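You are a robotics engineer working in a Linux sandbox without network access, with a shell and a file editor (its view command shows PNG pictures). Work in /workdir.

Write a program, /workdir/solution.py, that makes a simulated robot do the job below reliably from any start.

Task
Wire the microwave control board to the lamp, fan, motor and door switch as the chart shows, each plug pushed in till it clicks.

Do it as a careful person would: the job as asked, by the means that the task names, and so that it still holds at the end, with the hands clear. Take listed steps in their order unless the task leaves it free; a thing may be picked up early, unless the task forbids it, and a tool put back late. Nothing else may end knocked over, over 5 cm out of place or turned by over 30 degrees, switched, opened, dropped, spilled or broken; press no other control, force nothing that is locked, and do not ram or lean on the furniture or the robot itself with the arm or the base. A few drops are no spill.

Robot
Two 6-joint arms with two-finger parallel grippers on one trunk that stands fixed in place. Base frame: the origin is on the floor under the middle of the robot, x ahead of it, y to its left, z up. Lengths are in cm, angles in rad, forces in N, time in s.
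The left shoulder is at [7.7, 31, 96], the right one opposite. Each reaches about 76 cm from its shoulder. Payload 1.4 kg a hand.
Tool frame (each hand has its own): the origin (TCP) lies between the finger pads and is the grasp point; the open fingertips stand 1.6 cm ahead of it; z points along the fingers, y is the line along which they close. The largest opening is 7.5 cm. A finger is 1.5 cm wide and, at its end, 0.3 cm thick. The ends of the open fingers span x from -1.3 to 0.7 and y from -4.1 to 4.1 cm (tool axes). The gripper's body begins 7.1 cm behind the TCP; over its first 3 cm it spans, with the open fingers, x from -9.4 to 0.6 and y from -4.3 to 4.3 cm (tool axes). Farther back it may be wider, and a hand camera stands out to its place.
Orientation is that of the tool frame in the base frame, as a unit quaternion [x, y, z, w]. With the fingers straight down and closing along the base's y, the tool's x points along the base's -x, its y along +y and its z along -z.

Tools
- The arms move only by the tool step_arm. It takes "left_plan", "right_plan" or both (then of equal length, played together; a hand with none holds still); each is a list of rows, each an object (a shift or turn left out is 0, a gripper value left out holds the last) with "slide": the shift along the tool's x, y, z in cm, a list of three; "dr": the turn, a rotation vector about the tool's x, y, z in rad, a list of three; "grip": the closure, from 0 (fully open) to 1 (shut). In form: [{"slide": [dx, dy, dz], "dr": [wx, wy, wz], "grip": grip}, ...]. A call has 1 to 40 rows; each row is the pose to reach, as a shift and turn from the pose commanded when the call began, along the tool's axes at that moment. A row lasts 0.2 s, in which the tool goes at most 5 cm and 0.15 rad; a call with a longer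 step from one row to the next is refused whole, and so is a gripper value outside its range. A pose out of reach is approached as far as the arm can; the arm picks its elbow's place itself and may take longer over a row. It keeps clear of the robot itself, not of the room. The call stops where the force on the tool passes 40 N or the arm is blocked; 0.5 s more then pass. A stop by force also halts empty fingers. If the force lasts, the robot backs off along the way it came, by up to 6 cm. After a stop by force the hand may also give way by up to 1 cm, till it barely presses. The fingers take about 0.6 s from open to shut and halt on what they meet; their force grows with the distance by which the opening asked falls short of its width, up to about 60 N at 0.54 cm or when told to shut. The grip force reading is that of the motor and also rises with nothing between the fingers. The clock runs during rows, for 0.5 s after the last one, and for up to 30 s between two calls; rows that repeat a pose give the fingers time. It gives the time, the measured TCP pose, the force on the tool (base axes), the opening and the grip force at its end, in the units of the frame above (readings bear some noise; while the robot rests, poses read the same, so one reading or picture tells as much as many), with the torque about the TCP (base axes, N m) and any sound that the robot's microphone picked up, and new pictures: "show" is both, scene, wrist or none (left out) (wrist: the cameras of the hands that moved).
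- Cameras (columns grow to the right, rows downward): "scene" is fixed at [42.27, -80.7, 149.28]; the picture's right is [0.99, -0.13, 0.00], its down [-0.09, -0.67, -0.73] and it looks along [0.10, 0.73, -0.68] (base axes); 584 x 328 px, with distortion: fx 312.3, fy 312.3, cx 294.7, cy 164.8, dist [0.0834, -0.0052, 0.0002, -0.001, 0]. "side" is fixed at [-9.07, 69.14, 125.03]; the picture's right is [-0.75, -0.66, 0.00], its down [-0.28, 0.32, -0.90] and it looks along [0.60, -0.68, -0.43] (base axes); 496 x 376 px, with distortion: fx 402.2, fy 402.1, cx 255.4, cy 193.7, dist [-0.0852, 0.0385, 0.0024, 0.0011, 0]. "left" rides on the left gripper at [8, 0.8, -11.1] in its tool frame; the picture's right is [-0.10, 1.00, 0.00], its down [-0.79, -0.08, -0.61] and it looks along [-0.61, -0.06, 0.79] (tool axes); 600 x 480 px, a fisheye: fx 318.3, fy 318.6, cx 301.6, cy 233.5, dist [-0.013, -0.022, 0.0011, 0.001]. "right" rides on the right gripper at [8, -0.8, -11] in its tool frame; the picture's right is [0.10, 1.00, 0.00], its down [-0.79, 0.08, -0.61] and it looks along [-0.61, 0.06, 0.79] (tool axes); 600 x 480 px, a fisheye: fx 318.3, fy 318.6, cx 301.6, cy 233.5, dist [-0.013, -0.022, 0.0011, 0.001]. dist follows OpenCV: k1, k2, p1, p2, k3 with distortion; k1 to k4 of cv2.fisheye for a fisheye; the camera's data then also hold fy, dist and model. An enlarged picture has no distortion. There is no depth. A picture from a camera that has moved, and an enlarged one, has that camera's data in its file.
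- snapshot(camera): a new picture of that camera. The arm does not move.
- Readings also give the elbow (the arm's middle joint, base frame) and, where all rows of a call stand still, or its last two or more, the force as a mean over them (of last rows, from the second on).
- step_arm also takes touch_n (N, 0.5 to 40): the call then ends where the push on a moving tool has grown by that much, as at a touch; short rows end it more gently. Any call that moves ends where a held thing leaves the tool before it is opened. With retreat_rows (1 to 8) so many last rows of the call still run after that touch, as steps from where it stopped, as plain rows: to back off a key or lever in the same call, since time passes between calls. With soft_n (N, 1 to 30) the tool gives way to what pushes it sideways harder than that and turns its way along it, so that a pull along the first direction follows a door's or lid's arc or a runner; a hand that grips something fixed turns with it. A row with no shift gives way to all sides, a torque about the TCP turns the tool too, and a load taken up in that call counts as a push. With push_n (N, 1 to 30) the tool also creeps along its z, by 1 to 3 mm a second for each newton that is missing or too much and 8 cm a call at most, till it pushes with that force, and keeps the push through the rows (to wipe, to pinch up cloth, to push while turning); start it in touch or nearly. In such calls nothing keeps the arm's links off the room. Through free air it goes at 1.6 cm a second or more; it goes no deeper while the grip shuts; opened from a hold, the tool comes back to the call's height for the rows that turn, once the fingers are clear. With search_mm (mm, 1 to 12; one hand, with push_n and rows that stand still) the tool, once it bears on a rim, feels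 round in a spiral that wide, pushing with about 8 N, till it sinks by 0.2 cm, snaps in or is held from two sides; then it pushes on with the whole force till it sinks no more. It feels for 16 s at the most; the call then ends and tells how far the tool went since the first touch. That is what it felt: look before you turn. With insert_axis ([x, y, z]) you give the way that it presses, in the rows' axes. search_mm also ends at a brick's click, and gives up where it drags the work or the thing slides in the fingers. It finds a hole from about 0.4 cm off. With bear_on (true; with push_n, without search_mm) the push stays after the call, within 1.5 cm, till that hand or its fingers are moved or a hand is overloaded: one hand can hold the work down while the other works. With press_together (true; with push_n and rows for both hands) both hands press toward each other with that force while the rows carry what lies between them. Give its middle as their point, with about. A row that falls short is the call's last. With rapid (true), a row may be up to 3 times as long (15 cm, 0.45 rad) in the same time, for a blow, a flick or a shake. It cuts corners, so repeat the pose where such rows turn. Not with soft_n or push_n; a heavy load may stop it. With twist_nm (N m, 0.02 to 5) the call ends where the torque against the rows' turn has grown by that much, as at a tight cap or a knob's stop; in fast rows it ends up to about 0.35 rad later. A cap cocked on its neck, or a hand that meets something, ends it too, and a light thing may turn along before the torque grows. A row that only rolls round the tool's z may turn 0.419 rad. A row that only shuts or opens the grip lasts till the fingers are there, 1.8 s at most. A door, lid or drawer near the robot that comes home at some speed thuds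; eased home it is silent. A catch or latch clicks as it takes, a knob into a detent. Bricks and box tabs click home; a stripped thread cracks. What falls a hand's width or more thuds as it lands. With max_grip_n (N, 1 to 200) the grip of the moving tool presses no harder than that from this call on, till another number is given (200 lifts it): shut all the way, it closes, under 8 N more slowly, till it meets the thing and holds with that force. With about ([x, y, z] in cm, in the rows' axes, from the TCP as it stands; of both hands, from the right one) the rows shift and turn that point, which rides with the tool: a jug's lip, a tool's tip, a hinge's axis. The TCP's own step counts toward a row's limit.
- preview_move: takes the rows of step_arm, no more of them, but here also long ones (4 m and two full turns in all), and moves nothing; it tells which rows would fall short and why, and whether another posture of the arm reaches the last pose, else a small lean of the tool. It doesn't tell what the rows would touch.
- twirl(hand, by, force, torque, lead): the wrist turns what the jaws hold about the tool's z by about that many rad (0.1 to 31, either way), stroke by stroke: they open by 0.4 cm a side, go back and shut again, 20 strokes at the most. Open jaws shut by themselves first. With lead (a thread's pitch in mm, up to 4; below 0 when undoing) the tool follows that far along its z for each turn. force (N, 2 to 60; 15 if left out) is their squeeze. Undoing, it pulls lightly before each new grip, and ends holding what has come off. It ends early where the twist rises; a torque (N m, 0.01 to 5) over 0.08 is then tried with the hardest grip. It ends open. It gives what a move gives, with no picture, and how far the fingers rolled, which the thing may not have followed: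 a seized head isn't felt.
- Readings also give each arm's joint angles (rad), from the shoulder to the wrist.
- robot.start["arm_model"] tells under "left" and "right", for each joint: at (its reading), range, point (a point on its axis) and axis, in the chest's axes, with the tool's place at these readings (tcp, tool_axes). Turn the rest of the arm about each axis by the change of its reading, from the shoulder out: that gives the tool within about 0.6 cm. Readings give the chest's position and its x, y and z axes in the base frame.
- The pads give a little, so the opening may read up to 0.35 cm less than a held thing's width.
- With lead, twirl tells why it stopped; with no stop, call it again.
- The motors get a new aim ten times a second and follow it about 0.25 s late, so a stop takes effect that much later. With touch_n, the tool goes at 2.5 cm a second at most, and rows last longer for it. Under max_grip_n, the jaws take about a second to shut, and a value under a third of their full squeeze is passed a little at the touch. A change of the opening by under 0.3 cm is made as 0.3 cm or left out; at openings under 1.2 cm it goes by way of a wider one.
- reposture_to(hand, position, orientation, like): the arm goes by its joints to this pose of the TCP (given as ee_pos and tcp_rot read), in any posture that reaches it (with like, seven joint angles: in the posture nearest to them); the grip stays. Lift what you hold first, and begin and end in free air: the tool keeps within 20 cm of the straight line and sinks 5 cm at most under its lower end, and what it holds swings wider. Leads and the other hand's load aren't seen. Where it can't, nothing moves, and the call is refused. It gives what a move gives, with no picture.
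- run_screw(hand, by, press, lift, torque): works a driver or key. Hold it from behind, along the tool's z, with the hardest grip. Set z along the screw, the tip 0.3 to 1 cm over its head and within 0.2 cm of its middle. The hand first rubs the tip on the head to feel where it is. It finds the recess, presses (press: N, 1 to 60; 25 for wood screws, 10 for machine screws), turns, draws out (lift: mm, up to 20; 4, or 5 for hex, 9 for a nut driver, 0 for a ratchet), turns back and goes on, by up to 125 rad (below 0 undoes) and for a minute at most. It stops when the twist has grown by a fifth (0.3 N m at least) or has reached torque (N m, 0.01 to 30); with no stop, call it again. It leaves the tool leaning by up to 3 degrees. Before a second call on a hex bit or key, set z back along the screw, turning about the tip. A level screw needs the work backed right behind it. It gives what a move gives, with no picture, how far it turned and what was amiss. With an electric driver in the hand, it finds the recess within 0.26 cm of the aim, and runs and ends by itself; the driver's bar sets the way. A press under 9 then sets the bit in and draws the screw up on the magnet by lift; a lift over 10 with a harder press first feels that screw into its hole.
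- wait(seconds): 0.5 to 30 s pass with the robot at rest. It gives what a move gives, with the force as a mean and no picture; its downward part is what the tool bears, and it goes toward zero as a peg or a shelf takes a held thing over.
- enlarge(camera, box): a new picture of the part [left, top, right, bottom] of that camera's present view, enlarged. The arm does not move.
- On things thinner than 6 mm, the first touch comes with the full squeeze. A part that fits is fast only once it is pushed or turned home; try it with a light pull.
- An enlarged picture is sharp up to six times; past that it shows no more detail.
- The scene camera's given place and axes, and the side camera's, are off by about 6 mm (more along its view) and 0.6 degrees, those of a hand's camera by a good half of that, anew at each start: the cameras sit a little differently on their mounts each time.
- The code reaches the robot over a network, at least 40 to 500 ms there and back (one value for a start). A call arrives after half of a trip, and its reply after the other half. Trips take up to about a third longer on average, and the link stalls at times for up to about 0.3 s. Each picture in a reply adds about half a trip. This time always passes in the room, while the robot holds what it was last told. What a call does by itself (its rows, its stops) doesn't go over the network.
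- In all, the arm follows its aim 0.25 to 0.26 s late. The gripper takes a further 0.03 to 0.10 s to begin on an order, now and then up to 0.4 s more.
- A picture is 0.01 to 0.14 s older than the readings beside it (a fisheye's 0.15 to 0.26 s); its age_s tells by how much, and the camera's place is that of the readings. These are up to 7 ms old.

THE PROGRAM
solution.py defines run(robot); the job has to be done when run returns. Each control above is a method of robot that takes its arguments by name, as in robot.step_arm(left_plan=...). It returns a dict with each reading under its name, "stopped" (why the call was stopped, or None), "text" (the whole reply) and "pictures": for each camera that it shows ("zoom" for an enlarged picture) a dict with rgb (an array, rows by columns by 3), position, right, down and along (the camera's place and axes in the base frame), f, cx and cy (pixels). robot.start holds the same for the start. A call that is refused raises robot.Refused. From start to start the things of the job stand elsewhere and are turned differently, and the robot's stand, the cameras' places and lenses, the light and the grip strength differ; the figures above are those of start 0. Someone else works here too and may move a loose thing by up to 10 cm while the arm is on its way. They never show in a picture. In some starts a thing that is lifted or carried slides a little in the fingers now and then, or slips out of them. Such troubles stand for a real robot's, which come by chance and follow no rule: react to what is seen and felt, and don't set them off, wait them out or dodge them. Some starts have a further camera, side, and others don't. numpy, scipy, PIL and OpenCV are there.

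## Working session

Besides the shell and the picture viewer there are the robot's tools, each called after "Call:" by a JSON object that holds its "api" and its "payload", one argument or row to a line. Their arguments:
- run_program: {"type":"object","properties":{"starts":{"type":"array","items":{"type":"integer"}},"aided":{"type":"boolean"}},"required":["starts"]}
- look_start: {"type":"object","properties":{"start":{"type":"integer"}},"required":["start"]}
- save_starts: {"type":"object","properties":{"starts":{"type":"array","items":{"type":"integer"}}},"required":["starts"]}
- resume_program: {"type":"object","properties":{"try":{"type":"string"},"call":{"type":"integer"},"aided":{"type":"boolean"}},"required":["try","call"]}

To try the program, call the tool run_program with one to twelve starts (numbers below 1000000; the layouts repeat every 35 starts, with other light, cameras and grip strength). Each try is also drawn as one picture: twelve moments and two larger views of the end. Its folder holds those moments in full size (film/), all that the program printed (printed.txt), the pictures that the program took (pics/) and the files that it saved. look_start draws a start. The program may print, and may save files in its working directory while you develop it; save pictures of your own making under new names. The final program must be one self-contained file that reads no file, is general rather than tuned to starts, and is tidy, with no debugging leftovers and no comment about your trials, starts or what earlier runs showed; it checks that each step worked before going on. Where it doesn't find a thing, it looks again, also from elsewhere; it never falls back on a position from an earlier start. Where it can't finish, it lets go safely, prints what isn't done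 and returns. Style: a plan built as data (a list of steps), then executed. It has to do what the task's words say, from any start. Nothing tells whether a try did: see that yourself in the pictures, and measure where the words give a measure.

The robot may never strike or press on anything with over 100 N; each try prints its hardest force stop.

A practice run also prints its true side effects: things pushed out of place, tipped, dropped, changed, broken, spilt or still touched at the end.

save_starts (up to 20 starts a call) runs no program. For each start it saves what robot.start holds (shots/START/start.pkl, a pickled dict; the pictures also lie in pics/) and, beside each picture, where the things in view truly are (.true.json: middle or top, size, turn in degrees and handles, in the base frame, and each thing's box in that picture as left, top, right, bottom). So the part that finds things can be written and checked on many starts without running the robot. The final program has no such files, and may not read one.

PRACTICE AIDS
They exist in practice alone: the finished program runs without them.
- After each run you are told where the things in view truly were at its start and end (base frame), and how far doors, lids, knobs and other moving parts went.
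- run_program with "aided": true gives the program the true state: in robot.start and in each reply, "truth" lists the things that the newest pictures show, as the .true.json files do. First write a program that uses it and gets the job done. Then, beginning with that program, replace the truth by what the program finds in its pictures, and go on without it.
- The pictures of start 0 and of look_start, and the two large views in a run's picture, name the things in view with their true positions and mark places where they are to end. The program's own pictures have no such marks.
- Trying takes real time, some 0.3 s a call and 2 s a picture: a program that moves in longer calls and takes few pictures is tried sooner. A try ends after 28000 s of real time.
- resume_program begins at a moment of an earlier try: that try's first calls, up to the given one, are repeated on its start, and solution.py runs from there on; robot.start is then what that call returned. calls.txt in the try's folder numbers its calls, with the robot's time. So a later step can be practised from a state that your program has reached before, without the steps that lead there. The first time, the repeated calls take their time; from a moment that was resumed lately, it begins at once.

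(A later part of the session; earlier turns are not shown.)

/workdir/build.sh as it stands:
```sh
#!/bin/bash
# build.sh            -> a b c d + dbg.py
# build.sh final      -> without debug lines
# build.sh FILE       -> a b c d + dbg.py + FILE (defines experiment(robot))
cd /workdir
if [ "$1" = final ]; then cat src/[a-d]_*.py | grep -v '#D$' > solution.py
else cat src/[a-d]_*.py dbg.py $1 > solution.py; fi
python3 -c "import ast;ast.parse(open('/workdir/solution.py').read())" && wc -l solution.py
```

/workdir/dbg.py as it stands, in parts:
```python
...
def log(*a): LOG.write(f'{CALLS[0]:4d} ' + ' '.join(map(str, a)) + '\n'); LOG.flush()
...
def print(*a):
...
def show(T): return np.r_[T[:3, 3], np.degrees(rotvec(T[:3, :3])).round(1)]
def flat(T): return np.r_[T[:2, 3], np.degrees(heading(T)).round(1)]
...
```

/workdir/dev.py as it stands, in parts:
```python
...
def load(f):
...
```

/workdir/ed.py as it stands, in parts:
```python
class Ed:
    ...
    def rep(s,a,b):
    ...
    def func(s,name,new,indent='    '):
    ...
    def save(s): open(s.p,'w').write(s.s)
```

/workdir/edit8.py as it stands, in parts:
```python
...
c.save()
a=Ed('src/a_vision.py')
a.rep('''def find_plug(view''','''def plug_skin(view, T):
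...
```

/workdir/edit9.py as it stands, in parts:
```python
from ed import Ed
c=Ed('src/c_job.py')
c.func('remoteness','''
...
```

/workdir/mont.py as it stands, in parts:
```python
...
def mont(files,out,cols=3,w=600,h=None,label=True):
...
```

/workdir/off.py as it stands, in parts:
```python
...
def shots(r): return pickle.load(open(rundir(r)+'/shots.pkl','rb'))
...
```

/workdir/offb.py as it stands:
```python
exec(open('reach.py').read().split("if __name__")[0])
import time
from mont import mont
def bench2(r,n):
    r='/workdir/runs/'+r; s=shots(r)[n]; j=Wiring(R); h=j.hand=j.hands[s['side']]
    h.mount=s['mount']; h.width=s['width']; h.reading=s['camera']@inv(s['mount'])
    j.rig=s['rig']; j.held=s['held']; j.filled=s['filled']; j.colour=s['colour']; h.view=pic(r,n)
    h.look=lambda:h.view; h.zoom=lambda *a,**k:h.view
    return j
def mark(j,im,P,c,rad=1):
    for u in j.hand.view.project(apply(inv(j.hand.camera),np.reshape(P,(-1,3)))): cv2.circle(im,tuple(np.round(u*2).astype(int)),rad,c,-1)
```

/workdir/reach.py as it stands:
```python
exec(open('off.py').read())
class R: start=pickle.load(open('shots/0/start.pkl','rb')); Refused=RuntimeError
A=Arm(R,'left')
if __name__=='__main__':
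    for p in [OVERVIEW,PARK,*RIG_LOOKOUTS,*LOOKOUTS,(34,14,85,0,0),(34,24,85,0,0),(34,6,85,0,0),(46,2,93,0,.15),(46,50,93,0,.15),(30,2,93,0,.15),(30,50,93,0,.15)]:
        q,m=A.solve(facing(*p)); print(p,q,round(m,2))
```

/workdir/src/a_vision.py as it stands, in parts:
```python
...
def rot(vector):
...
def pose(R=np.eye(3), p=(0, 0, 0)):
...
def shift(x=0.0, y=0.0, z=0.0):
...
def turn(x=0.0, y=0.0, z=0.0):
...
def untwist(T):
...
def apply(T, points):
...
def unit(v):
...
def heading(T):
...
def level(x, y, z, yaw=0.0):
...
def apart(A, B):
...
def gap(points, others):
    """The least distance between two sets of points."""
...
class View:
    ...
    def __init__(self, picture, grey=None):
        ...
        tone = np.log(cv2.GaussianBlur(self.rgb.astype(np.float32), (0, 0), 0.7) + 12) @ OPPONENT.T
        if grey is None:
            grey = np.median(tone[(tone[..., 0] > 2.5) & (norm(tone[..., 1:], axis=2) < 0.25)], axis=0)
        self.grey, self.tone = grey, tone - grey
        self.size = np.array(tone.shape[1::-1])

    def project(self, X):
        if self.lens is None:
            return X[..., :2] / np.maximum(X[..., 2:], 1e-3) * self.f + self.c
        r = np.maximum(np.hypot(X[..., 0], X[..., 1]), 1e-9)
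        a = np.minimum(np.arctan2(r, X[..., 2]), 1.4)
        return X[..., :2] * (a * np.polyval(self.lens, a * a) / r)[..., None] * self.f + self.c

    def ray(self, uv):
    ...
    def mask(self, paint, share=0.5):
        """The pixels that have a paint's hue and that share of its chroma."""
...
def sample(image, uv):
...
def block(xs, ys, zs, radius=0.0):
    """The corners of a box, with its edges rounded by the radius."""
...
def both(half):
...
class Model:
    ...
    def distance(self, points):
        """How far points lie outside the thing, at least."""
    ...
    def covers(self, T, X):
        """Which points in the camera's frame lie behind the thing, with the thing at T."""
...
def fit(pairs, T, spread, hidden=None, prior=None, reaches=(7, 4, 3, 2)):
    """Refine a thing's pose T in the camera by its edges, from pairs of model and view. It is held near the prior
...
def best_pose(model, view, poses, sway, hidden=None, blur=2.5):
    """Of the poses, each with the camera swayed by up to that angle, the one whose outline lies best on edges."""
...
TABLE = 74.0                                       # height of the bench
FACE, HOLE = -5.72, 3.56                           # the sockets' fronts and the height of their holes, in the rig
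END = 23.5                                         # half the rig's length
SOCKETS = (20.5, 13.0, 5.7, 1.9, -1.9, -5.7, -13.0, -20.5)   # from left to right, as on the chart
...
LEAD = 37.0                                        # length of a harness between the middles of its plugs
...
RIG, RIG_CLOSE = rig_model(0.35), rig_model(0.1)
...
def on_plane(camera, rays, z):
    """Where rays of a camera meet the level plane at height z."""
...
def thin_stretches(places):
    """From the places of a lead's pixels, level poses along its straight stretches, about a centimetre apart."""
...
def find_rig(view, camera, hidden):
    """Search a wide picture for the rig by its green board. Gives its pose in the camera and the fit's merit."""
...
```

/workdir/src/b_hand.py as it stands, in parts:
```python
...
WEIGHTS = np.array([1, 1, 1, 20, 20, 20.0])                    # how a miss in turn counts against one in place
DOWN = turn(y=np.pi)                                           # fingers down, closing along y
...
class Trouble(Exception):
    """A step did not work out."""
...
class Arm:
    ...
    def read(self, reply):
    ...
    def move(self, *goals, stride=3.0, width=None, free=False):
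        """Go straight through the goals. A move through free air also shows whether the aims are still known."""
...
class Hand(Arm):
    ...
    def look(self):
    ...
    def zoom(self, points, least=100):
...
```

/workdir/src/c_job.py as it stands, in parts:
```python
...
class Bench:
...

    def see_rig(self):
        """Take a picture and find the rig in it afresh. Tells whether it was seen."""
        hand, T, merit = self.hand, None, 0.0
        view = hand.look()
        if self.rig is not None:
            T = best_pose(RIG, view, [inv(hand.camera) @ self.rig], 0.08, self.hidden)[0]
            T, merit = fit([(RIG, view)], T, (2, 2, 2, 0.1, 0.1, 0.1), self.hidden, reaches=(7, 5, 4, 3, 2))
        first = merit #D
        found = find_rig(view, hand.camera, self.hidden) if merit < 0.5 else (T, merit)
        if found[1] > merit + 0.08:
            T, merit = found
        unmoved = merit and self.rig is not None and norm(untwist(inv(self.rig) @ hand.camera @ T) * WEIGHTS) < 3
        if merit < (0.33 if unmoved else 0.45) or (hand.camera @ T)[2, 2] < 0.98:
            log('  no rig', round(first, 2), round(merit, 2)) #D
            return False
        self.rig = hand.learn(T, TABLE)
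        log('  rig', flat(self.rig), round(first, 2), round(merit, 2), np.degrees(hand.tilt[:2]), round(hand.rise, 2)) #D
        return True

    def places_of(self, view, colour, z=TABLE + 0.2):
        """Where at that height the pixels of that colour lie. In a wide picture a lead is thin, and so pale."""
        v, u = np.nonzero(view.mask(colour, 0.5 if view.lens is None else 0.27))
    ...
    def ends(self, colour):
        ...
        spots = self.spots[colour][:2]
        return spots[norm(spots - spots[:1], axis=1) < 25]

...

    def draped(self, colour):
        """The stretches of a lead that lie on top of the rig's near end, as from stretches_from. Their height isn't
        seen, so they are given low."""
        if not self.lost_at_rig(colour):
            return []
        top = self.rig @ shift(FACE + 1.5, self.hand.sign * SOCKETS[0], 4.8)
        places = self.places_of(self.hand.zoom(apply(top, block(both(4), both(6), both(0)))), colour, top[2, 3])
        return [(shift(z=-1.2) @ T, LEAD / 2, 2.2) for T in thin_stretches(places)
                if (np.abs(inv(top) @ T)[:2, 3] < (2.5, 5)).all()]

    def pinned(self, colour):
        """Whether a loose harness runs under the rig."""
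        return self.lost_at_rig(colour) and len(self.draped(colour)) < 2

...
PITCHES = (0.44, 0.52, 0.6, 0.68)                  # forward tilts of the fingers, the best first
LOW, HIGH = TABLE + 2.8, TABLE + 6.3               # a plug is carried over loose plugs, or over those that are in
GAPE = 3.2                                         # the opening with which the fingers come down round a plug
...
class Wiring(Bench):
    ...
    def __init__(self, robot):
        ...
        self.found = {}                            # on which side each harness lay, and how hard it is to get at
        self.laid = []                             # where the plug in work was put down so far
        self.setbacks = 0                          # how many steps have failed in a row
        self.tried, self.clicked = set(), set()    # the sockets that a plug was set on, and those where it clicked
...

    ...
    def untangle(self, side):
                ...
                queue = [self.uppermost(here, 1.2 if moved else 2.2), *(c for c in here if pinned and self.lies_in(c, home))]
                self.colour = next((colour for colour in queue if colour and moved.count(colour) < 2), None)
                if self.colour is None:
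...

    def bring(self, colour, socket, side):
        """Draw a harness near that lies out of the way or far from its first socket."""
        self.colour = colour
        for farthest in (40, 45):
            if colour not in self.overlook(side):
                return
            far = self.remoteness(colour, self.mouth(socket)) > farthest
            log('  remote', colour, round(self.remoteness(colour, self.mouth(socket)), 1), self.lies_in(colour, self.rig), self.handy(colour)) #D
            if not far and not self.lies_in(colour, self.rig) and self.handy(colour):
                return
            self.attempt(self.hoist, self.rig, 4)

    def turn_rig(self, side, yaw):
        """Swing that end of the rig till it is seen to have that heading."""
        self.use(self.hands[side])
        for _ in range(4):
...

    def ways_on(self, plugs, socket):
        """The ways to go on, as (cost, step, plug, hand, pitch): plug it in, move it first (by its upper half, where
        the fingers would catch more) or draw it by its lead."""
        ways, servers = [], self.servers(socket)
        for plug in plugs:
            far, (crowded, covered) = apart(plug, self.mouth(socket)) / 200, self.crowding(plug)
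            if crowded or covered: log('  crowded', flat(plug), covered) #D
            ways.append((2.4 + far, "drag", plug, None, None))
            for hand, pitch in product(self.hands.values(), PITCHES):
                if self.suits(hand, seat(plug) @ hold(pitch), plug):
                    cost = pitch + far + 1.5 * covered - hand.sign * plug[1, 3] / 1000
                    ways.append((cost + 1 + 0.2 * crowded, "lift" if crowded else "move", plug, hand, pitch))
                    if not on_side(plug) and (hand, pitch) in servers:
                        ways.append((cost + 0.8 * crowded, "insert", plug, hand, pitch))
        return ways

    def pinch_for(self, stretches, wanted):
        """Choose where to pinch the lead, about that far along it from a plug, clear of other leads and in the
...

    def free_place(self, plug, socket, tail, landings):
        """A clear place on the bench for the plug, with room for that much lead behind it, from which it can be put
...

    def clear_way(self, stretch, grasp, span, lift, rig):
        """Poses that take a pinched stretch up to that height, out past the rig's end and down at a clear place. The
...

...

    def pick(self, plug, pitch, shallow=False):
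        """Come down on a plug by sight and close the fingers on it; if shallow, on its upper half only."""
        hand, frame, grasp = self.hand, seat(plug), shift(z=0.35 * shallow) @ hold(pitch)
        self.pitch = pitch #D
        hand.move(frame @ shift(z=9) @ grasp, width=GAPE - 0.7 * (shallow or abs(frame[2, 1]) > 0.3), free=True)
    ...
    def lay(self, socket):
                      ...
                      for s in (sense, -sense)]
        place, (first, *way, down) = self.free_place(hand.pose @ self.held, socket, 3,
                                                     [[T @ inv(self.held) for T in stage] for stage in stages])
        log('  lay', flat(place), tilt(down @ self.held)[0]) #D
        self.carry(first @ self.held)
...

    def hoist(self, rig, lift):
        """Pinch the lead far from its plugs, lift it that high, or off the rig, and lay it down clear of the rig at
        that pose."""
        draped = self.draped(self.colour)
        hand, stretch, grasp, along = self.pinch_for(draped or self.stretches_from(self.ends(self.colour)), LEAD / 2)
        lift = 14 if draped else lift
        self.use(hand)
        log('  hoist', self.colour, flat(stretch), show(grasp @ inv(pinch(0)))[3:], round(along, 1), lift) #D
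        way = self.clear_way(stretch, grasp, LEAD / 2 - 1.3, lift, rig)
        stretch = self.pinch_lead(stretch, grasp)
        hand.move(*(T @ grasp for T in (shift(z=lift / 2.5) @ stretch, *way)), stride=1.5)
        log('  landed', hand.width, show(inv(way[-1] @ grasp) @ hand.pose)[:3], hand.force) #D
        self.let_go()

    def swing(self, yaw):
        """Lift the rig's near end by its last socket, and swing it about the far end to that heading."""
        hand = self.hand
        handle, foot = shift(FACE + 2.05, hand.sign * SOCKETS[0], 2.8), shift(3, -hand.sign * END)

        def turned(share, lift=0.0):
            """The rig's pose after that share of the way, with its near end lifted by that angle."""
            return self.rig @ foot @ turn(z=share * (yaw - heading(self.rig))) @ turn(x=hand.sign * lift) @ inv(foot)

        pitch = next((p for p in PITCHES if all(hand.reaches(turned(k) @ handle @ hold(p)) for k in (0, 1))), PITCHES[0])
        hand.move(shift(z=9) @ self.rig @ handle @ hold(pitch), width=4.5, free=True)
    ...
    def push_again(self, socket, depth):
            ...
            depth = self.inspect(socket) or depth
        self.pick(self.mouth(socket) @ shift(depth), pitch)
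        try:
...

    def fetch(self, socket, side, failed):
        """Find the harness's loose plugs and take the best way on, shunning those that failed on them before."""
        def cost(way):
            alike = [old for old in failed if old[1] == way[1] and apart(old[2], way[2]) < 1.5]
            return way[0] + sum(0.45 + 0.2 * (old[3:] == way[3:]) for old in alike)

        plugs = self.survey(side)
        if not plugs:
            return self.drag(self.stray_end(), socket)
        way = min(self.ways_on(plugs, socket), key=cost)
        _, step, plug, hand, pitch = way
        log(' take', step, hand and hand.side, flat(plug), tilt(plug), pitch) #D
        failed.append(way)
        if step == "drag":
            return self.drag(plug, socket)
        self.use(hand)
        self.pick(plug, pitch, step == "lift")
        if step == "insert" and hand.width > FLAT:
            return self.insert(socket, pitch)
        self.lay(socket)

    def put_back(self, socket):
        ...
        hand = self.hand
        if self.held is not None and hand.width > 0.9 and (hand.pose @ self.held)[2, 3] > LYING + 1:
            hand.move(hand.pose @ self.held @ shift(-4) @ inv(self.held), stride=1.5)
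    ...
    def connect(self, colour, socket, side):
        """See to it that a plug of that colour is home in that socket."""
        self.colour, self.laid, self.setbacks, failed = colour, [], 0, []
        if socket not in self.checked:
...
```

View /workdir/m.png

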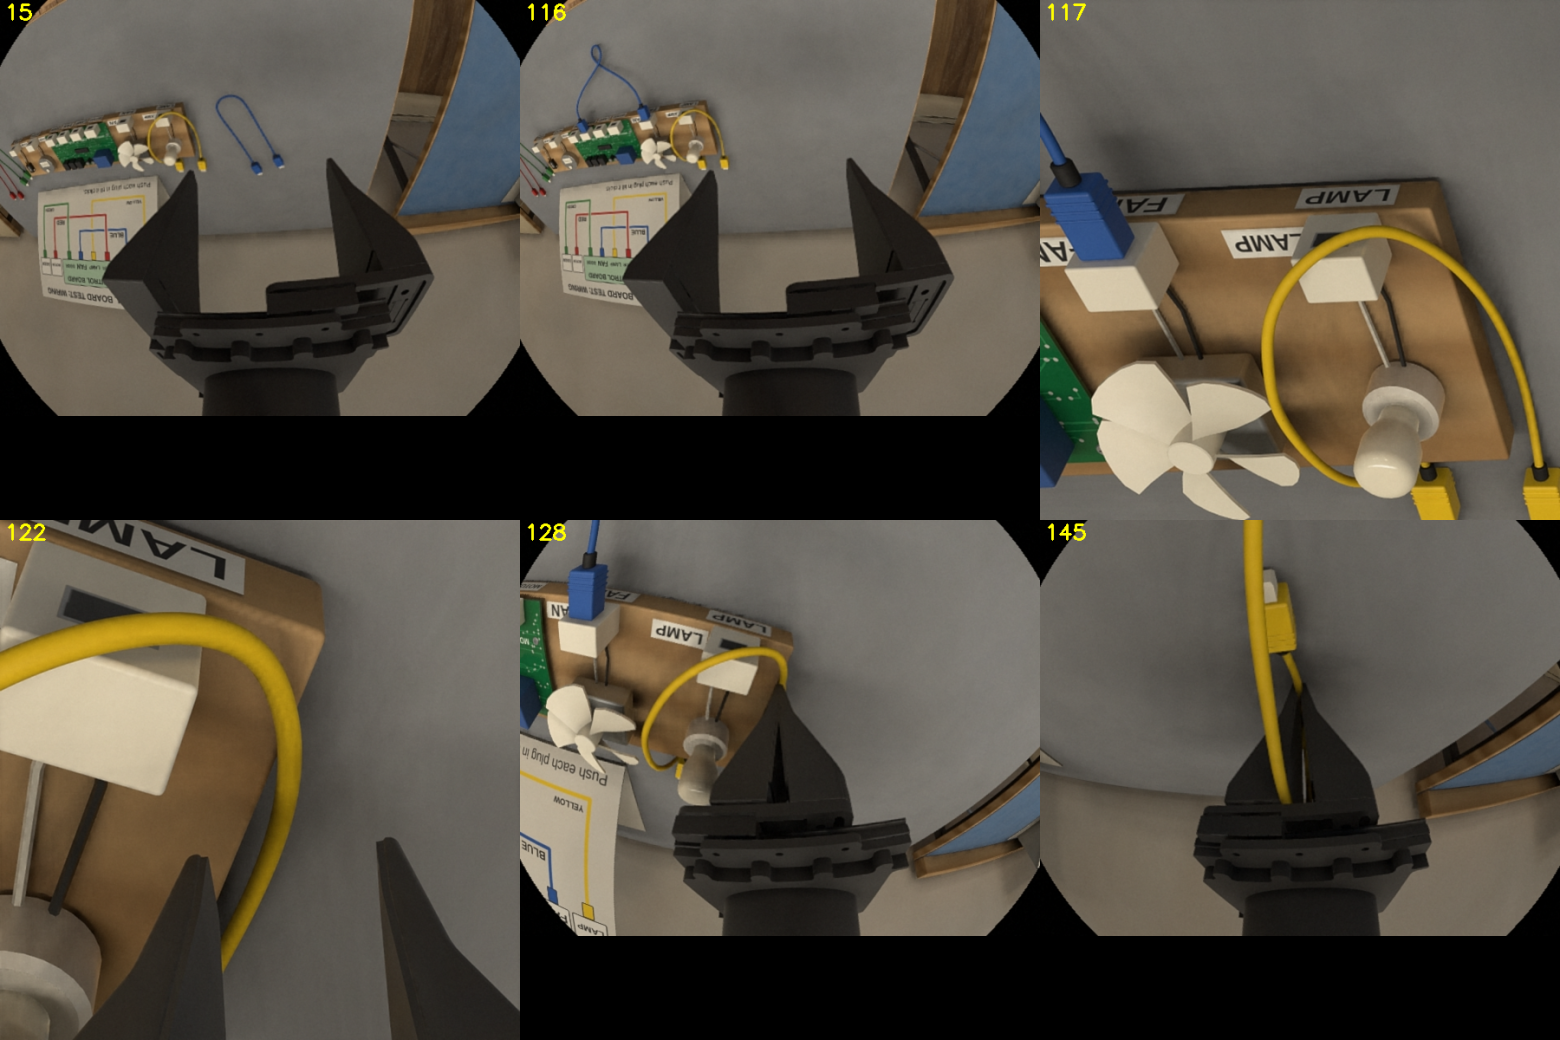

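```bash
cd /workdir && python3 pv.py 035_start128 3 520 130 134 147 151 f1 f2
```

```text
(no output)
```

View /workdir/m.png

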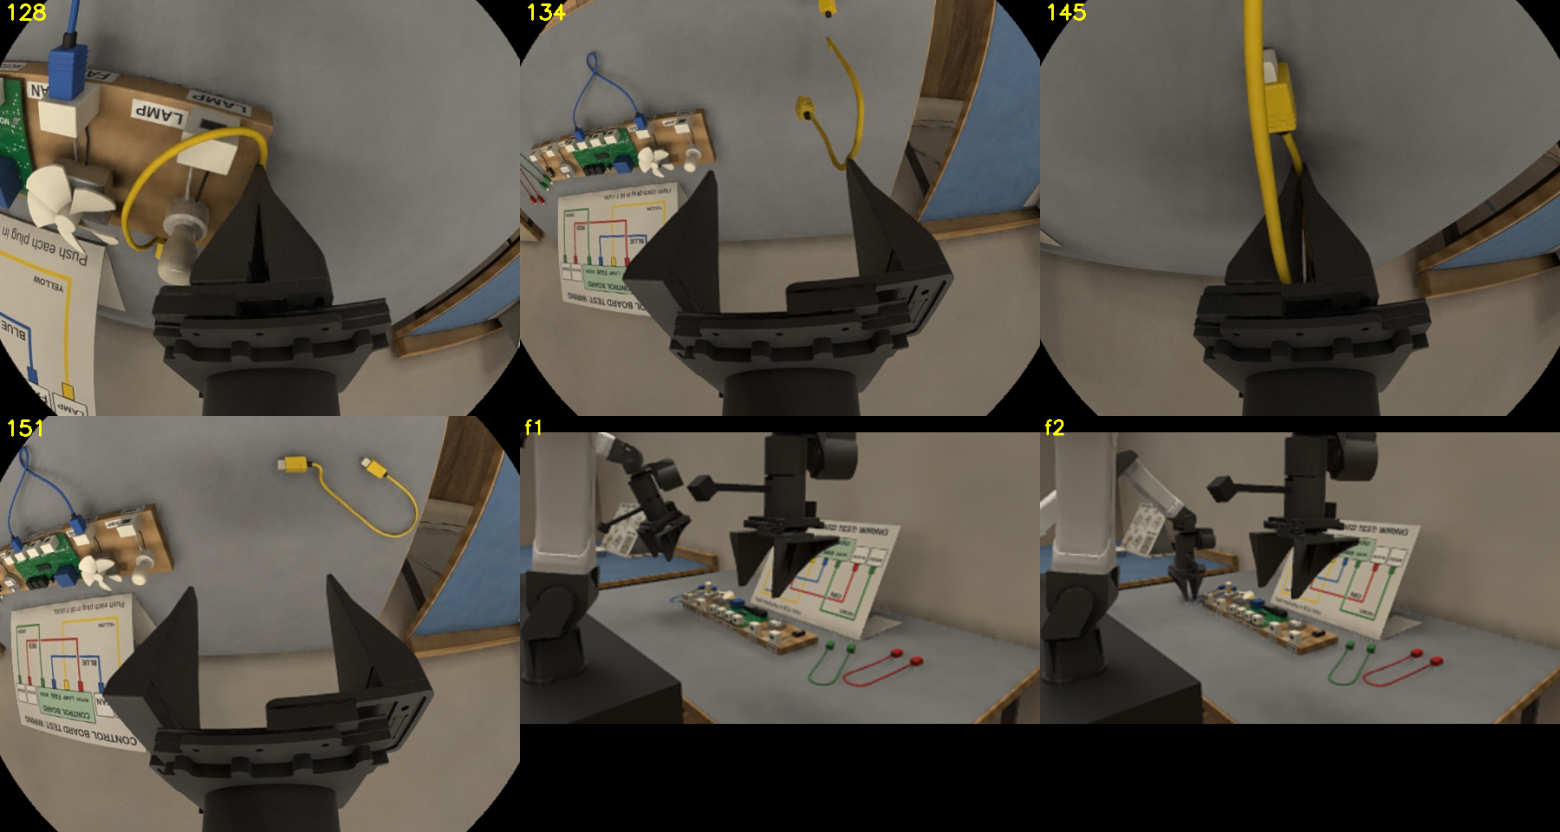

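```bash
cd /workdir && cat > t16.py <<'EOF'
exec(open("offb.py").read())
r='035_start128'
j1=bench2(r,116); j1.see_rig(); A=inv(j1.rig)@j1.hand.camera; v1=pic('/workdir/runs/'+r,117,j1.hand.view.grey)
j2=bench2(r,128); print(j2.see_rig()); B=inv(j2.rig)@j2.hand.camera; v2=j2.hand.view
print(A[:3,3],B[:3,3])
m=v1.mask('yellow'); d=cv2.distanceTransform(m,cv2.DIST_L2,5); sk=(d>=cv2.dilate(d,np.ones((3,3))))&(d>2)
v,u=np.nonzero(sk); rays=v1.ray(np.c_[u,v])[::12]
m2=cv2.distanceTransform(v2.mask('yellow'),cv2.DIST_L2,5)
zs=np.arange(0,9,0.1)
P=np.array([on_plane(A,rays,z) for z in zs])
S=sample(m2,v2.project(apply(inv(B),P)))
for i in range(len(rays)):
    k=S[:,i].argmax()
    if S[k,i]>1: print(P[k,i],(S[:,i]>0.5).sum()/10)
EOF
python3 t16.py | sort -t'[' -k2 | awk 'NR%2==0' | head -50; python3 - <<'EOF'
import pickle,numpy as np
s=pickle.load(open('/workdir/shots/0/start.pkl','rb')); print(np.round(s['arm_model']['left']['range'],2))
EOF
```

```text
[ 0.48 17.18  5.5 ] 4.2
[ 2.41 17.28  5.1 ] 3.8
[ 7.71 15.62  0.8 ] 4.7
[-0.97 17.21  5.3 ] 1.7
[-3.12 23.84  1.7 ] 0.7
[-3.45 23.7   1.8 ] 0.7
[-30.2   36.93  40.29] [-12.07  20.17  14.11]
[-4.32 18.6   5.2 ] 1.3
[-5.01 23.09  2.8 ] 0.9
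[-5.26 22.99  3.  ] 0.9
[-5.54 22.76  3.2 ] 3.8
[-5.85 22.47  3.5 ] 4.2
[[-2.58  3.02]
 [-1.54  2.06]
 [ 0.    0.  ]
 [ 0.03  3.05]
 [-1.54  1.54]
 [ 0.03  3.11]
 [-2.06  2.06]]
```

```bash
cd /workdir && cat ed.py && cp -r src old/v5 && cat > edit10.py <<'EOF'
from ed import Ed
a=Ed('src/a_vision.py')
a.rep('''        if grey is None:
            grey = np.median(tone[(tone[..., 0] > 2.5) & (norm(tone[..., 1:], axis=2) < 0.25)], axis=0)
        self.grey, self.tone = grey, tone - grey
        self.size = np.array(tone.shape[1::-1])
''','''        self.size = np.array(tone.shape[1::-1])
        if grey is None:
            v, u = 5 * np.array(np.nonzero(((tone[..., 0] > 2.5) & (norm(tone[..., 1:], axis=2) < 0.25))[::5, ::5]))
            x, y, _ = on_plane(self.given, self.ray(np.c_[u, v]), TABLE).T
            bench = (np.abs(x - 50) < 18) & (np.abs(y) < 62)
            grey = np.median(tone[v, u][bench | (bench.sum() < 100)], axis=0)
        self.grey, self.tone = grey, tone - grey
''')
a.save()
c=Ed('src/c_job.py')
c.func('see_rig','''    def see_rig(self):
        """Take a picture and find the rig in it afresh: where it was, near there or anywhere. Tells whether it was seen."""
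        hand, view, T, merit = self.hand, self.hand.look(), None, 0.0
        nearby = [level(x, y, 0, yaw) for x, y in ((0, 0), (2, 0), (-2, 0), (0, 2), (0, -2)) for yaw in np.linspace(-0.12, 0.12, 5)]
        for offsets in ([shift()], nearby) if self.rig is not None else ():
            for guess in best_pose(RIG, view, [inv(hand.camera) @ self.rig @ offset for offset in offsets], 0.1, self.hidden)[:3]:
                found = fit([(RIG, view)], guess, (2, 2, 2, 0.1, 0.1, 0.1), self.hidden, reaches=(7, 5, 4, 3, 2))
                T, merit = found if found[1] > merit + 0.04 else (T, merit)
            if merit > 0.55:
                break
        first = merit #D
        found = find_rig(view, hand.camera, self.hidden) if merit < 0.5 else (T, merit)
        T, merit = found if found[1] > merit + 0.08 else (T, merit)
        unmoved = merit and self.rig is not None and norm(untwist(inv(self.rig) @ hand.camera @ T) * WEIGHTS) < 3
        if merit < (0.33 if unmoved else 0.45) or (hand.camera @ T)[2, 2] < 0.98:
            log('  no rig', round(first, 2), round(merit, 2)) #D
            return False
        self.rig = hand.learn(T, TABLE)
        log('  rig', flat(self.rig), round(first, 2), round(merit, 2), np.degrees(hand.tilt[:2]), round(hand.rise, 2)) #D
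        return True
''')
c.func('draped','''    def draped(self, colour):
        """Whether the lead of a loose harness lies on top of the rig's near end."""
        if not self.lost_at_rig(colour):
            return False
        top = self.rig @ shift(FACE + 1.5, self.hand.sign * SOCKETS[0], 4.8)
        places = self.places_of(self.hand.zoom(apply(top, block(both(4), both(6), both(0)))), colour, top[2, 3])
        return sum((np.abs(inv(top) @ T)[:2, 3] < (2.5, 5)).all() for T in thin_stretches(places)) > 1
''')
c.rep("len(self.draped(colour)) < 2","not self.draped(colour)")
c.rep("spots - spots[:1], axis=1) < 25]","spots - spots[:1], axis=1) < 28]")
c.func('hold','''def hold(pitch, back=False):
    """The tool's pose in the frame of a plug, with the fingertips on the ribs of its body; if back, turned about."""
    return shift(-0.85, 0, -0.3) @ turn(z=np.pi * back) @ turn(y=-pitch) @ DOWN @ shift(-0.65, 0, -1.6)
''')
c.rep('''        self.laid = []                             # where the plug in work was put down so far
''','''        self.taken, self.laid = [], []             # where the plug in work was taken from and put down so far
''')
c.rep("colour and moved.count(colour) < 2)","colour and moved.count(colour) < 2 + pinned)")
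c.func('bring','''    def bring(self, colour, socket, side):
        """Draw a harness near that lies on the rig, out of the way or far from its first socket."""
        self.colour = colour
        for farthest in (40, 45, 50):
            if colour not in self.overlook(side):
                return
            far = self.remoteness(colour, self.mouth(socket)) > farthest
            log('  remote', colour, round(self.remoteness(colour, self.mouth(socket)), 1), self.lies_in(colour, self.rig), self.handy(colour)) #D
            if self.draped(colour):
                self.attempt(self.unhook)
            elif far or self.lies_in(colour, self.rig) or not self.handy(colour):
                self.attempt(self.hoist, self.rig, 4)
            else:
                return
''')
c.func('ways_on','''    def ways_on(self, plugs, socket):
        """The ways to go on, as (cost, step, plug, hand, grip): plug it in, move it first (by its upper half, where
        the fingers would catch more), draw it by its lead or lay the whole harness afresh."""
        ways, servers = [] if self.anchors() else [(2.3, "hoist", plugs[0], None, None)], self.servers(socket)
        for plug in plugs:
            far, (crowded, covered) = apart(plug, self.mouth(socket)) / 200, self.crowding(plug)
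            if crowded or covered: log('  crowded', flat(plug), covered) #D
            ways.append((2.4 + far, "drag", plug, None, None))
            for hand, grip in product(self.hands.values(), GRIPS):
                if self.suits(hand, seat(plug) @ hold(*grip), plug):
                    cost = 0.44 + 0.07 * GRIPS.index(grip) + far + 1.5 * covered - hand.sign * plug[1, 3] / 1000
                    ways.append((cost + 1 + 0.2 * crowded, "lift" if crowded else "move", plug, hand, grip))
                    if not on_side(plug) and not grip[1] and (hand, grip[0]) in servers:
                        ways.append((cost + 0.8 * crowded, "insert", plug, hand, grip))
        return ways
''')
c.rep('''LOW, HIGH =''','''GRIPS = [(pitch, back) for back in (False, True) for pitch in (*PITCHES, 0.15)]
LOW, HIGH =''')
c.func('pinch_for','''    def pinch_for(self, stretches, wanted, plan):
        """Choose where to pinch the lead, about that far along it from a plug, clear of other leads and in the
        camera's view, so that the plan finds a way from there. Gives the stretch, the tool's pose in its frame and
        that way."""
        options = [(abs(along - wanted) + 8 * abs(yaw) + 3 * back + 8 * pitch - 4 * min(room, 2.2) + 30 * (room < 1.3)
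                    - 0.2 * abs(stretch[1, 3]) - min(gap(stretch[:3, 3], self.tails()), 8),
                    back, stretch, turn(z=yaw + np.pi * back) @ pinch(pitch), along)
                   for stretch, along, room in stretches if 3 < along < 26 and room > 0.8
                   for yaw in np.arange(-0.9, 1, 0.3) for back in (0, 1) for pitch in (0.15, 0.3, *PITCHES)]
        refused = []
        for _, back, stretch, grasp, along in sorted(options, key=lambda option: option[0]):
            hand = self.hands["left" if stretch[1, 3] > 0 else "right"]
            camera = inv(shift(z=1.2) @ stretch @ grasp @ hand.mount)
            sight = apply(camera @ stretch, block(both(1), both(1.5), both(0)))
            if (refused.count(back) < 3 and not RIG.covers(camera @ self.rig, sight).any()
                    and self.suits(hand, shift(z=0.4) @ stretch @ grasp)):
                self.use(hand)
                try:
                    return stretch, grasp, plan(stretch, grasp, along)
                except Trouble:
                    refused.append(back)
        raise Trouble("there is no free place to draw it to" if refused else "the lead is out of reach")
''')
c.func('free_place','''    def free_place(self, socket, tail, landings):
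        """A clear place on the bench for the plug, with room for that much lead behind it, from which it can be put
        into the socket; and the tool's poses there, by one of the landings (lists of poses against the place).
        The lead tends to tip a plug over that has crossed its other end, and again where it did so before."""
        others, servers, anchors, plug, options = self.other_leads(), self.servers(socket), self.anchors(), self.taken[-1], []
        for x, y, yaw in product(np.arange(36, 62, 2.0), np.arange(-50, 51, 2.0), (0, -0.35, 0.35, -0.8, 0.8, -1.3, 1.3)):
            place = level(x, y, LYING, heading(self.rig) + yaw)
            line = apply(place, np.outer(np.linspace(2, -tail, 6), (1, 0, 0)))
            off_rig = RIG.distance(apply(inv(self.rig), line)).min()
            if line[-1, 0] > 33 and off_rig > 3.5 and all(apart(place, anchor) < 25 for anchor in anchors):
                cost = (1.3 * apart(place, plug) + apart(place, self.mouth(socket)) + 12 * abs(yaw)
                        + 60 / (0.5 + min(gap(line[:4], others), 7)) + 2 * max(0, 7 - off_rig)
                        + 3 * sum(max(0, 6 - apart(place, old) - 6 * abs(heading(place) - heading(old))) for old in self.laid))
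                for anchor in anchors:
                    first, *tipped = ((inv(anchor) @ place)[1, 3] * (inv(anchor) @ T)[1, 3] > 0
                                      for T in (self.taken[0], *filter(on_side, self.taken)))
                    cost += 2 * max(0, 15 - apart(place, anchor)) + 20 * (sum(tipped) - 1.5 * first)
                options += [(cost + 25 * i, place, [place @ tool for tool in landing]) for i, landing in enumerate(landings)]
        for _, place, tools in sorted(options, key=lambda option: option[0]):
            if (all(apart(tool, anchor) < LEAD - tail - 7 for tool in tools for anchor in anchors)
                    and all(self.suits(self.hand, tool, plug) for tool in tools[::-1])
                    and any(self.suits(hand, place @ shift(1.5) @ hold(pitch), plug) for hand, pitch in servers[:3])):
                self.laid.append(place)
                return place, tools
        raise Trouble("there is no free place for the plug")
''')
c.func('clear_way','''    def clear_way(self, stretch, grasp, lift, rig):
        """Poses that take a harness by a pinched stretch up to that height, out past the rig's end and down at a clear
        place. Its plugs trail behind. They are to keep off the other leads and the rig at that pose, but to end near it."""
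        hand, others, plugs, span = self.hand, self.other_leads(), self.ends(self.colour).mean(axis=0)[:2], LEAD / 2 - 1.3
        trail = plugs - stretch[:2, 3]
        top = np.r_[plugs - unit(trail) * min(norm(trail), leash(span, lift)), TABLE + lift]
        out = top + rig[:3, 1] * hand.sign * max(0, END + 5 - apply(inv(rig), top)[1] * hand.sign)
        options = []
        for x, y in product(np.arange(34, 63, 2.0), np.arange(20, 59, 2.0) * hand.sign):
            goal = np.array([x, y, TABLE + 0.8])
            stops = [top, out, goal + (out - goal) * (1, 1, 0) * min(1, lift / norm(out[:2] - goal[:2])) + (0, 0, lift - 0.8), goal]
            track = trailed(plugs, np.concatenate([np.linspace(a, b, 6) for a, b in zip(stops, stops[1:])]), span)
            ahead, reach = track[-1] - goal, (goal - hand.points[0]) * (1, 1, 0)
            swing = (np.arctan2(ahead[1], ahead[0]) - np.arctan2(trail[1], trail[0]) + np.pi) % (2 * np.pi) - np.pi
            line = np.linspace(goal, track[-1] + 2 * unit(ahead), 12)
            passing = min(gap(track[norm(track - track[0], axis=1) > 3], others), RIG.distance(apply(inv(self.rig), track)).min())
            wants = ((9, 7, gap(line, others)), (7, 10, RIG.distance(apply(inv(rig), line)).min()), (4.5, 10, passing),
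                     (8, 3, (apply(inv(rig), line)[:, 1] * hand.sign).min() - END), (span, 5, norm(ahead)), (-46, 1.5, -norm(reach)))
            cost = (0.6 * norm(track[-1] - rig[:3, 3]) + 8 * np.arctan2(ahead[1], ahead[0]) ** 2
                    + sum(weight * max(0, wanted - got) for wanted, weight, got in wants))
            for follow, lean in product((1, 0.5, 0), (0, 0.25, 0.5)):
                tilt = lean * unit(np.cross(reach, (0, 0, 1)))
                options.append((cost + 12 * (1 - follow) * abs(swing) + 10 * lean, stops, follow * swing, tilt, track[-1]))
        for _, stops, swing, tilt, end in sorted(options, key=lambda option: option[0]):
            way = [pose(rot(share * tilt), stop) @ turn(z=heading(stretch) + share * swing) for stop, share in zip(stops, (0, 0.2, 0.8, 1))]
            if all(self.suits(hand, T @ grasp) for T in way[:1:-1]):
                log('  clear', flat(way[-1]), 'plugs to', end[:2], round(_), round(norm(tilt), 2)) #D
                return way
        raise Trouble("there is no free place for the harness")
''')
c.rep('''    def pick(self, plug, pitch, shallow=False):''','''    def pick(self, plug, grip, shallow=False):''')
c.rep('''shift(z=0.35 * shallow) @ hold(pitch)
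        self.pitch = pitch #D''','''shift(z=0.35 * shallow) @ hold(*grip)
        self.pitch = grip[0] #D''')
c.rep('''        place, (first, *way, down) = self.free_place(hand.pose @ self.held, socket, 3,
                                                     [[T @ inv(self.held) for T in stage] for stage in stages])
''','''        place, (first, *way, down) = self.free_place(socket, 3, [[T @ inv(self.held) for T in stage] for stage in stages])
''')
c.func('drag','''    def drag(self, socket):
        """Pinch the lead near a plug that can't be picked up, and draw the plug to a better place."""
        def plan(_, grasp, along):
            return self.free_place(socket, along, [[shift(-along) @ grasp]])[0] @ shift(-along)

        stretch, grasp, goal = self.pinch_for(self.stretches_from([self.taken[-1][:3, 3]]), 6, plan)
        log('  drag', self.hand.side, flat(stretch), show(grasp @ inv(pinch(0)))[3:], 'to', flat(goal)) #D
        way = [shift(z=2.2) @ T for T in self.way_round(self.pinch_lead(stretch, grasp), goal @ shift(4))] + [goal @ shift(z=0.4)]
        self.hand.move(*(T @ grasp for T in way), stride=1.5)
        log('  dragged', self.hand.width, show(inv(way[-1] @ grasp) @ self.hand.pose)[:3], self.hand.force); self.hand.look() #D
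        self.let_go()
''')
c.func('hoist','''    def hoist(self, rig, lift):
        """Pinch the lead far from its plugs, lift it that high and lay it down clear of the rig at that pose."""
        stretch, grasp, way = self.pinch_for(self.stretches_from(self.ends(self.colour)), LEAD / 2,
                                             lambda stretch, grasp, _: self.clear_way(stretch, grasp, lift, rig))
        log('  hoist', self.colour, flat(stretch), show(grasp @ inv(pinch(0)))[3:], lift) #D
        stretch = self.pinch_lead(stretch, grasp)
        self.hand.move(*(T @ grasp for T in (shift(z=lift / 2.5) @ stretch, *way)), stride=1.5)
        log('  landed', self.hand.width, show(inv(way[-1] @ grasp) @ self.hand.pose)[:3], self.hand.force) #D
        self.let_go()

    def unhook(self):
        """Take a harness that lies over the rig's end by its outer plug, high up and then out to the side."""
        hand, plugs = self.hand, sorted(self.see_plugs(), key=lambda plug: -self.hand.sign * plug[1, 3])
        plug, grip = next(((plug, grip) for plug in plugs for grip in GRIPS if self.suits(hand, seat(plug) @ hold(*grip), plug)), (None, None))
        if plug is None:
            raise Trouble("the plugs are out of reach")
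        self.pick(plug, grip)
        log('  unhook', flat(plug), grip) #D
        x, y, _ = (self.rig @ shift(0, hand.sign * END))[:3, 3]
        out = hand.sign * min(abs(y) + 32, 58)
        way = [shift(z=4) @ plug, level(x, y, TABLE + 24), level(50, out, TABLE + 20), level(46, out, TABLE + 6), level(52, out, LYING + 0.2)]
        hand.move(*(T @ inv(self.held) for T in way), stride=2.0)
        self.let_go()
''')
c.rep("self.pick(self.mouth(socket) @ shift(depth), pitch)","self.pick(self.mouth(socket) @ shift(depth), (pitch, False))")
c.func('fetch','''    def fetch(self, socket, side, failed):
        """Find the harness's loose plugs and take the best way on, shunning those that failed on them before."""
        def cost(way):
            alike = [old for old in failed if old[1] == way[1] and apart(old[2], way[2]) < 1.5]
            return way[0] + sum(0.45 + 0.2 * (old[3:] == way[3:]) for old in alike)

        plugs = self.survey(side)
        way = min(self.ways_on(plugs, socket), key=cost) if plugs else (0, "drag", self.stray_end(), None, None)
        _, step, plug, hand, grip = way
        log(' take', step, hand and hand.side, flat(plug), tilt(plug), grip) #D
        failed.append(way)
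        self.taken.append(plug)
        if hand is None:
            return self.drag(socket) if step == "drag" else self.hoist(self.rig, 4)
        self.use(hand)
        self.pick(plug, grip, step == "lift")
        if step == "insert" and hand.width > FLAT:
            return self.insert(socket, grip[0])
        self.lay(socket)
''')
c.rep("self.colour, self.laid, self.setbacks, failed = colour, [], 0, []","self.colour, self.taken, self.laid, self.setbacks, failed = colour, [], [], 0, []")
c.rep("if self.held is not None and hand.width > 0.9 and","if self.held is not None and socket is not None and hand.width > 0.9 and")
c.save()
EOF
python3 edit10.py && python3 names.py; ./build.sh
```

```text
class Ed:
    def __init__(s,p): s.p=p; s.s=open(p).read()
    def rep(s,a,b):
        assert s.s.count(a)==1,(s.s.count(a),a)
        s.s=s.s.replace(a,b)
    def func(s,name,new,indent='    '):
        import re
        m=re.search(r'^'+indent+r'def '+name+r'\(.*?(?=^'+indent+r'(def |# ---|@)|^\S|\Z)',s.s,re.S|re.M)
        assert m,name
        tail=m.group(0)[len(m.group(0).rstrip('\n')):]
        s.s=s.s[:m.start()]+(new.strip('\n')+tail if new else '')+s.s[m.end():]
    def save(s): open(s.p,'w').write(s.s)
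1729 solution.pyTraceback (most recent call last):
  File "/workdir/edit10.py", line 48, in <module>
    c.func('hold','''def hold(pitch, back=False):
    ~~~~~~^^^^^^^^^^^^^^^^^^^^^^^^^^^^^^^^^^^^^^^
        """The tool's pose in the frame of a plug, with the fingertips on the ribs of its body; if back, turned about."""
        ^^^^^^^^^^^^^^^^^^^^^^^^^^^^^^^^^^^^^^^^^^^^^^^^^^^^^^^^^^^^^^^^^^^^^^^^^^^^^^^^^^^^^^^^^^^^^^^^^^^^^^^^^^^^^^^^^
        return shift(-0.85, 0, -0.3) @ turn(z=np.pi * back) @ turn(y=-pitch) @ DOWN @ shift(-0.65, 0, -1.6)
        ^^^^^^^^^^^^^^^^^^^^^^^^^^^^^^^^^^^^^^^^^^^^^^^^^^^^^^^^^^^^^^^^^^^^^^^^^^^^^^^^^^^^^^^^^^^^^^^^^^^
    ''')
    ^^^^
  File "/workdir/ed.py", line 9, in func
    assert m,name
           ^
AssertionError: hold
```

```bash
cd /workdir && python3 - <<'EOF'
s=open('edit10.py').read()
i=s.index("a=Ed('src/a_vision.py')"); k=s.index("c=Ed('src/c_job.py')")
s=s[:i]+s[k:]
i=s.index("c.func('hold'"); k=s.index("c.rep('''        self.laid = []")
s=s[:i]+'''c.rep("""def hold(pitch):
    \\"\\"\\"The tool's pose in the frame of a plug, with the fingertips on the ribs of its body.\\"\\"\\"
    return shift(-0.85, 0, -0.3) @ turn(y=-pitch)""","""def hold(pitch, back=False):
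    \\"\\"\\"The tool's pose in the frame of a plug, with the fingertips on the ribs of its body; if back, turned about.\\"\\"\\"
    return shift(-0.85, 0, -0.3) @ turn(z=np.pi * back) @ turn(y=-pitch)""")
'''+s[k:]
open('edit10b.py','w').write(s)
EOF
python3 edit10b.py && python3 names.py; ./build.sh; cat > t13.py <<'EOF'
# offline dry run of untangle's / bring's choices on saved overview pictures: RUN:call:colour:lift[:homecall]
exec(open("offb.py").read())
def log(*a): print('   ',*a)
Wiring.use=lambda s,h:setattr(s,'hand',h)
ims=[]
for a in sys.argv[1:]:
    r,n,col,lift,*home=a.split(':'); j=bench2(r,int(n)); j.see_bench(); j.colour=col
    rig=shots('/workdir/runs/'+r)[int(home[0])]['rig'] if home else j.rig
    im=cv2.resize(j.hand.view.rgb[:,:,::-1],None,fx=2,fy=2)
    t=time.time()
    print('##',a,flat(rig),j.ends(col)[:,:2].round().tolist(),'handy',j.handy(col),'in',j.lies_in(col,rig))
    stretch,grasp,way=j.pinch_for(j.stretches_from(j.ends(col)),LEAD/2,lambda s,g,_:j.clear_way(s,g,int(lift),rig))
    print(flat(stretch),show(grasp@inv(pinch(0)))[3:],[flat(T).round().tolist() for T in way],round(time.time()-t,1))
    W=np.array([T[:3,3] for T in way]); W=np.concatenate([np.linspace(a,b,6) for a,b in zip(W,W[1:])])
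    tr=trailed(j.ends(col).mean(axis=0)[:2],W,17.2)
    mark(j,im,W*(1,1,0)+(0,0,74),(255,0,255),3); mark(j,im,tr,(255,255,0),3); mark(j,im,stretch[:3,3],(0,0,0),5); mark(j,im,np.linspace(W[-1],tr[-1],30),(255,255,255),2)
    mark(j,im,apply(rig,block(both(5.74),both(END),(0,0))),(0,0,255),5)
    ims.append(im[0:560,150:1050])
mont(ims,'m.png',3,560)
EOF
python3 t13.py 035_start108:7:green:10 035_start108:15:blue:10 035_start130:7:red:10 035_start130:76:blue:10:54 035_start119:72:yellow:10:50 035_start118:33:green:10:10
```

```text
unused local ball in block
unused local middle in block
unused local half in block
unused local T in misses
unused local image in best_pose
unused local roll in find_plug
unused local slope in find_plug
unused local count in find_rig
unused local x in find_rig
unused local y in find_rig
unused local grip in play
unused local origin in play
unused local robot in __init__
unused local view in uppermost
unused local merit in refine_rig
unused local finger in hand_balls
unused local own in suits
unused local hands in servers
unused local wanted in pinch_for
unused local cost in free_place
unused local end in clear_way
unused local place in lay
attrs undefined set()
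used once run
long lines [771, 1117, 1238, 1245, 1252, 1353, 1404, 1410, 1451, 1487] lines 1638
1755 solution.py
## 035_start108:7:green:10 [52.01  3.71  0.8 ] [[56.0, -29.0], [53.0, -33.0]] handy True in False
[  37.92  -26.06 -104.8 ] [-0.  -8.6 -0. ] [[41.0, -27.0, -105.0], [41.0, -27.0, -90.0], [43.0, -36.0, -44.0], [46.0, -46.0, -28.0]] 0.3
## 035_start108:15:blue:10 [53.06  3.78  2.  ] [[66.0, 38.0], [66.0, 33.0]] handy True in False
[61.98 32.55  5.7 ] [ -0.  -25.2  -0. ] [[62.0, 33.0, 6.0], [62.0, 33.0, -3.0], [55.0, 35.0, -28.0], [46.0, 38.0, -36.0]] 0.3
## 035_start130:7:red:10 [54.86  2.55  7.1 ] [[70.0, -33.0], [70.0, -28.0]] handy False in False
[ 53.29 -35.94 -68.7 ] [-0.  -8.6 -0. ] [[57.0, -35.0, -69.0], [57.0, -35.0, -66.0], [42.0, -46.0, -56.0], [34.0, -52.0, -53.0]] 0.4
## 035_start130:76:blue:10:54 [55.09  3.27  9.5 ] [[68.0, 28.0], [65.0, 32.0]] handy False in True
[ 52.16  21.41 -37.9 ] [-0.  -8.6 -0. ] [[55.0, 23.0, -38.0], [53.0, 32.0, -47.0], [53.0, 42.0, -75.0], [52.0, 52.0, -84.0]] 0.7
## 035_start119:72:yellow:10:50 [56.1   2.05  7.2 ] [[68.0, 27.0], [70.0, 22.0]] handy False in True
[ 53.13  18.17 -61.3 ] [-0.  -8.6 -0. ] [[56.0, 19.0, -61.0], [55.0, 31.0, -61.0], [53.0, 42.0, -61.0], [52.0, 52.0, -61.0]] 0.8
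## 035_start118:33:green:10:10 [54.38  6.72 -8.1 ] [[62.0, -21.0], [60.0, -25.0]] handy True in True
[ 45.18 -16.23  44.6 ] [-0.  -8.6 -0. ] [[48.0, -17.0, 45.0], [47.0, -21.0, 52.0], [38.0, -39.0, 74.0], [34.0, -48.0, 82.0]] 0.5
```

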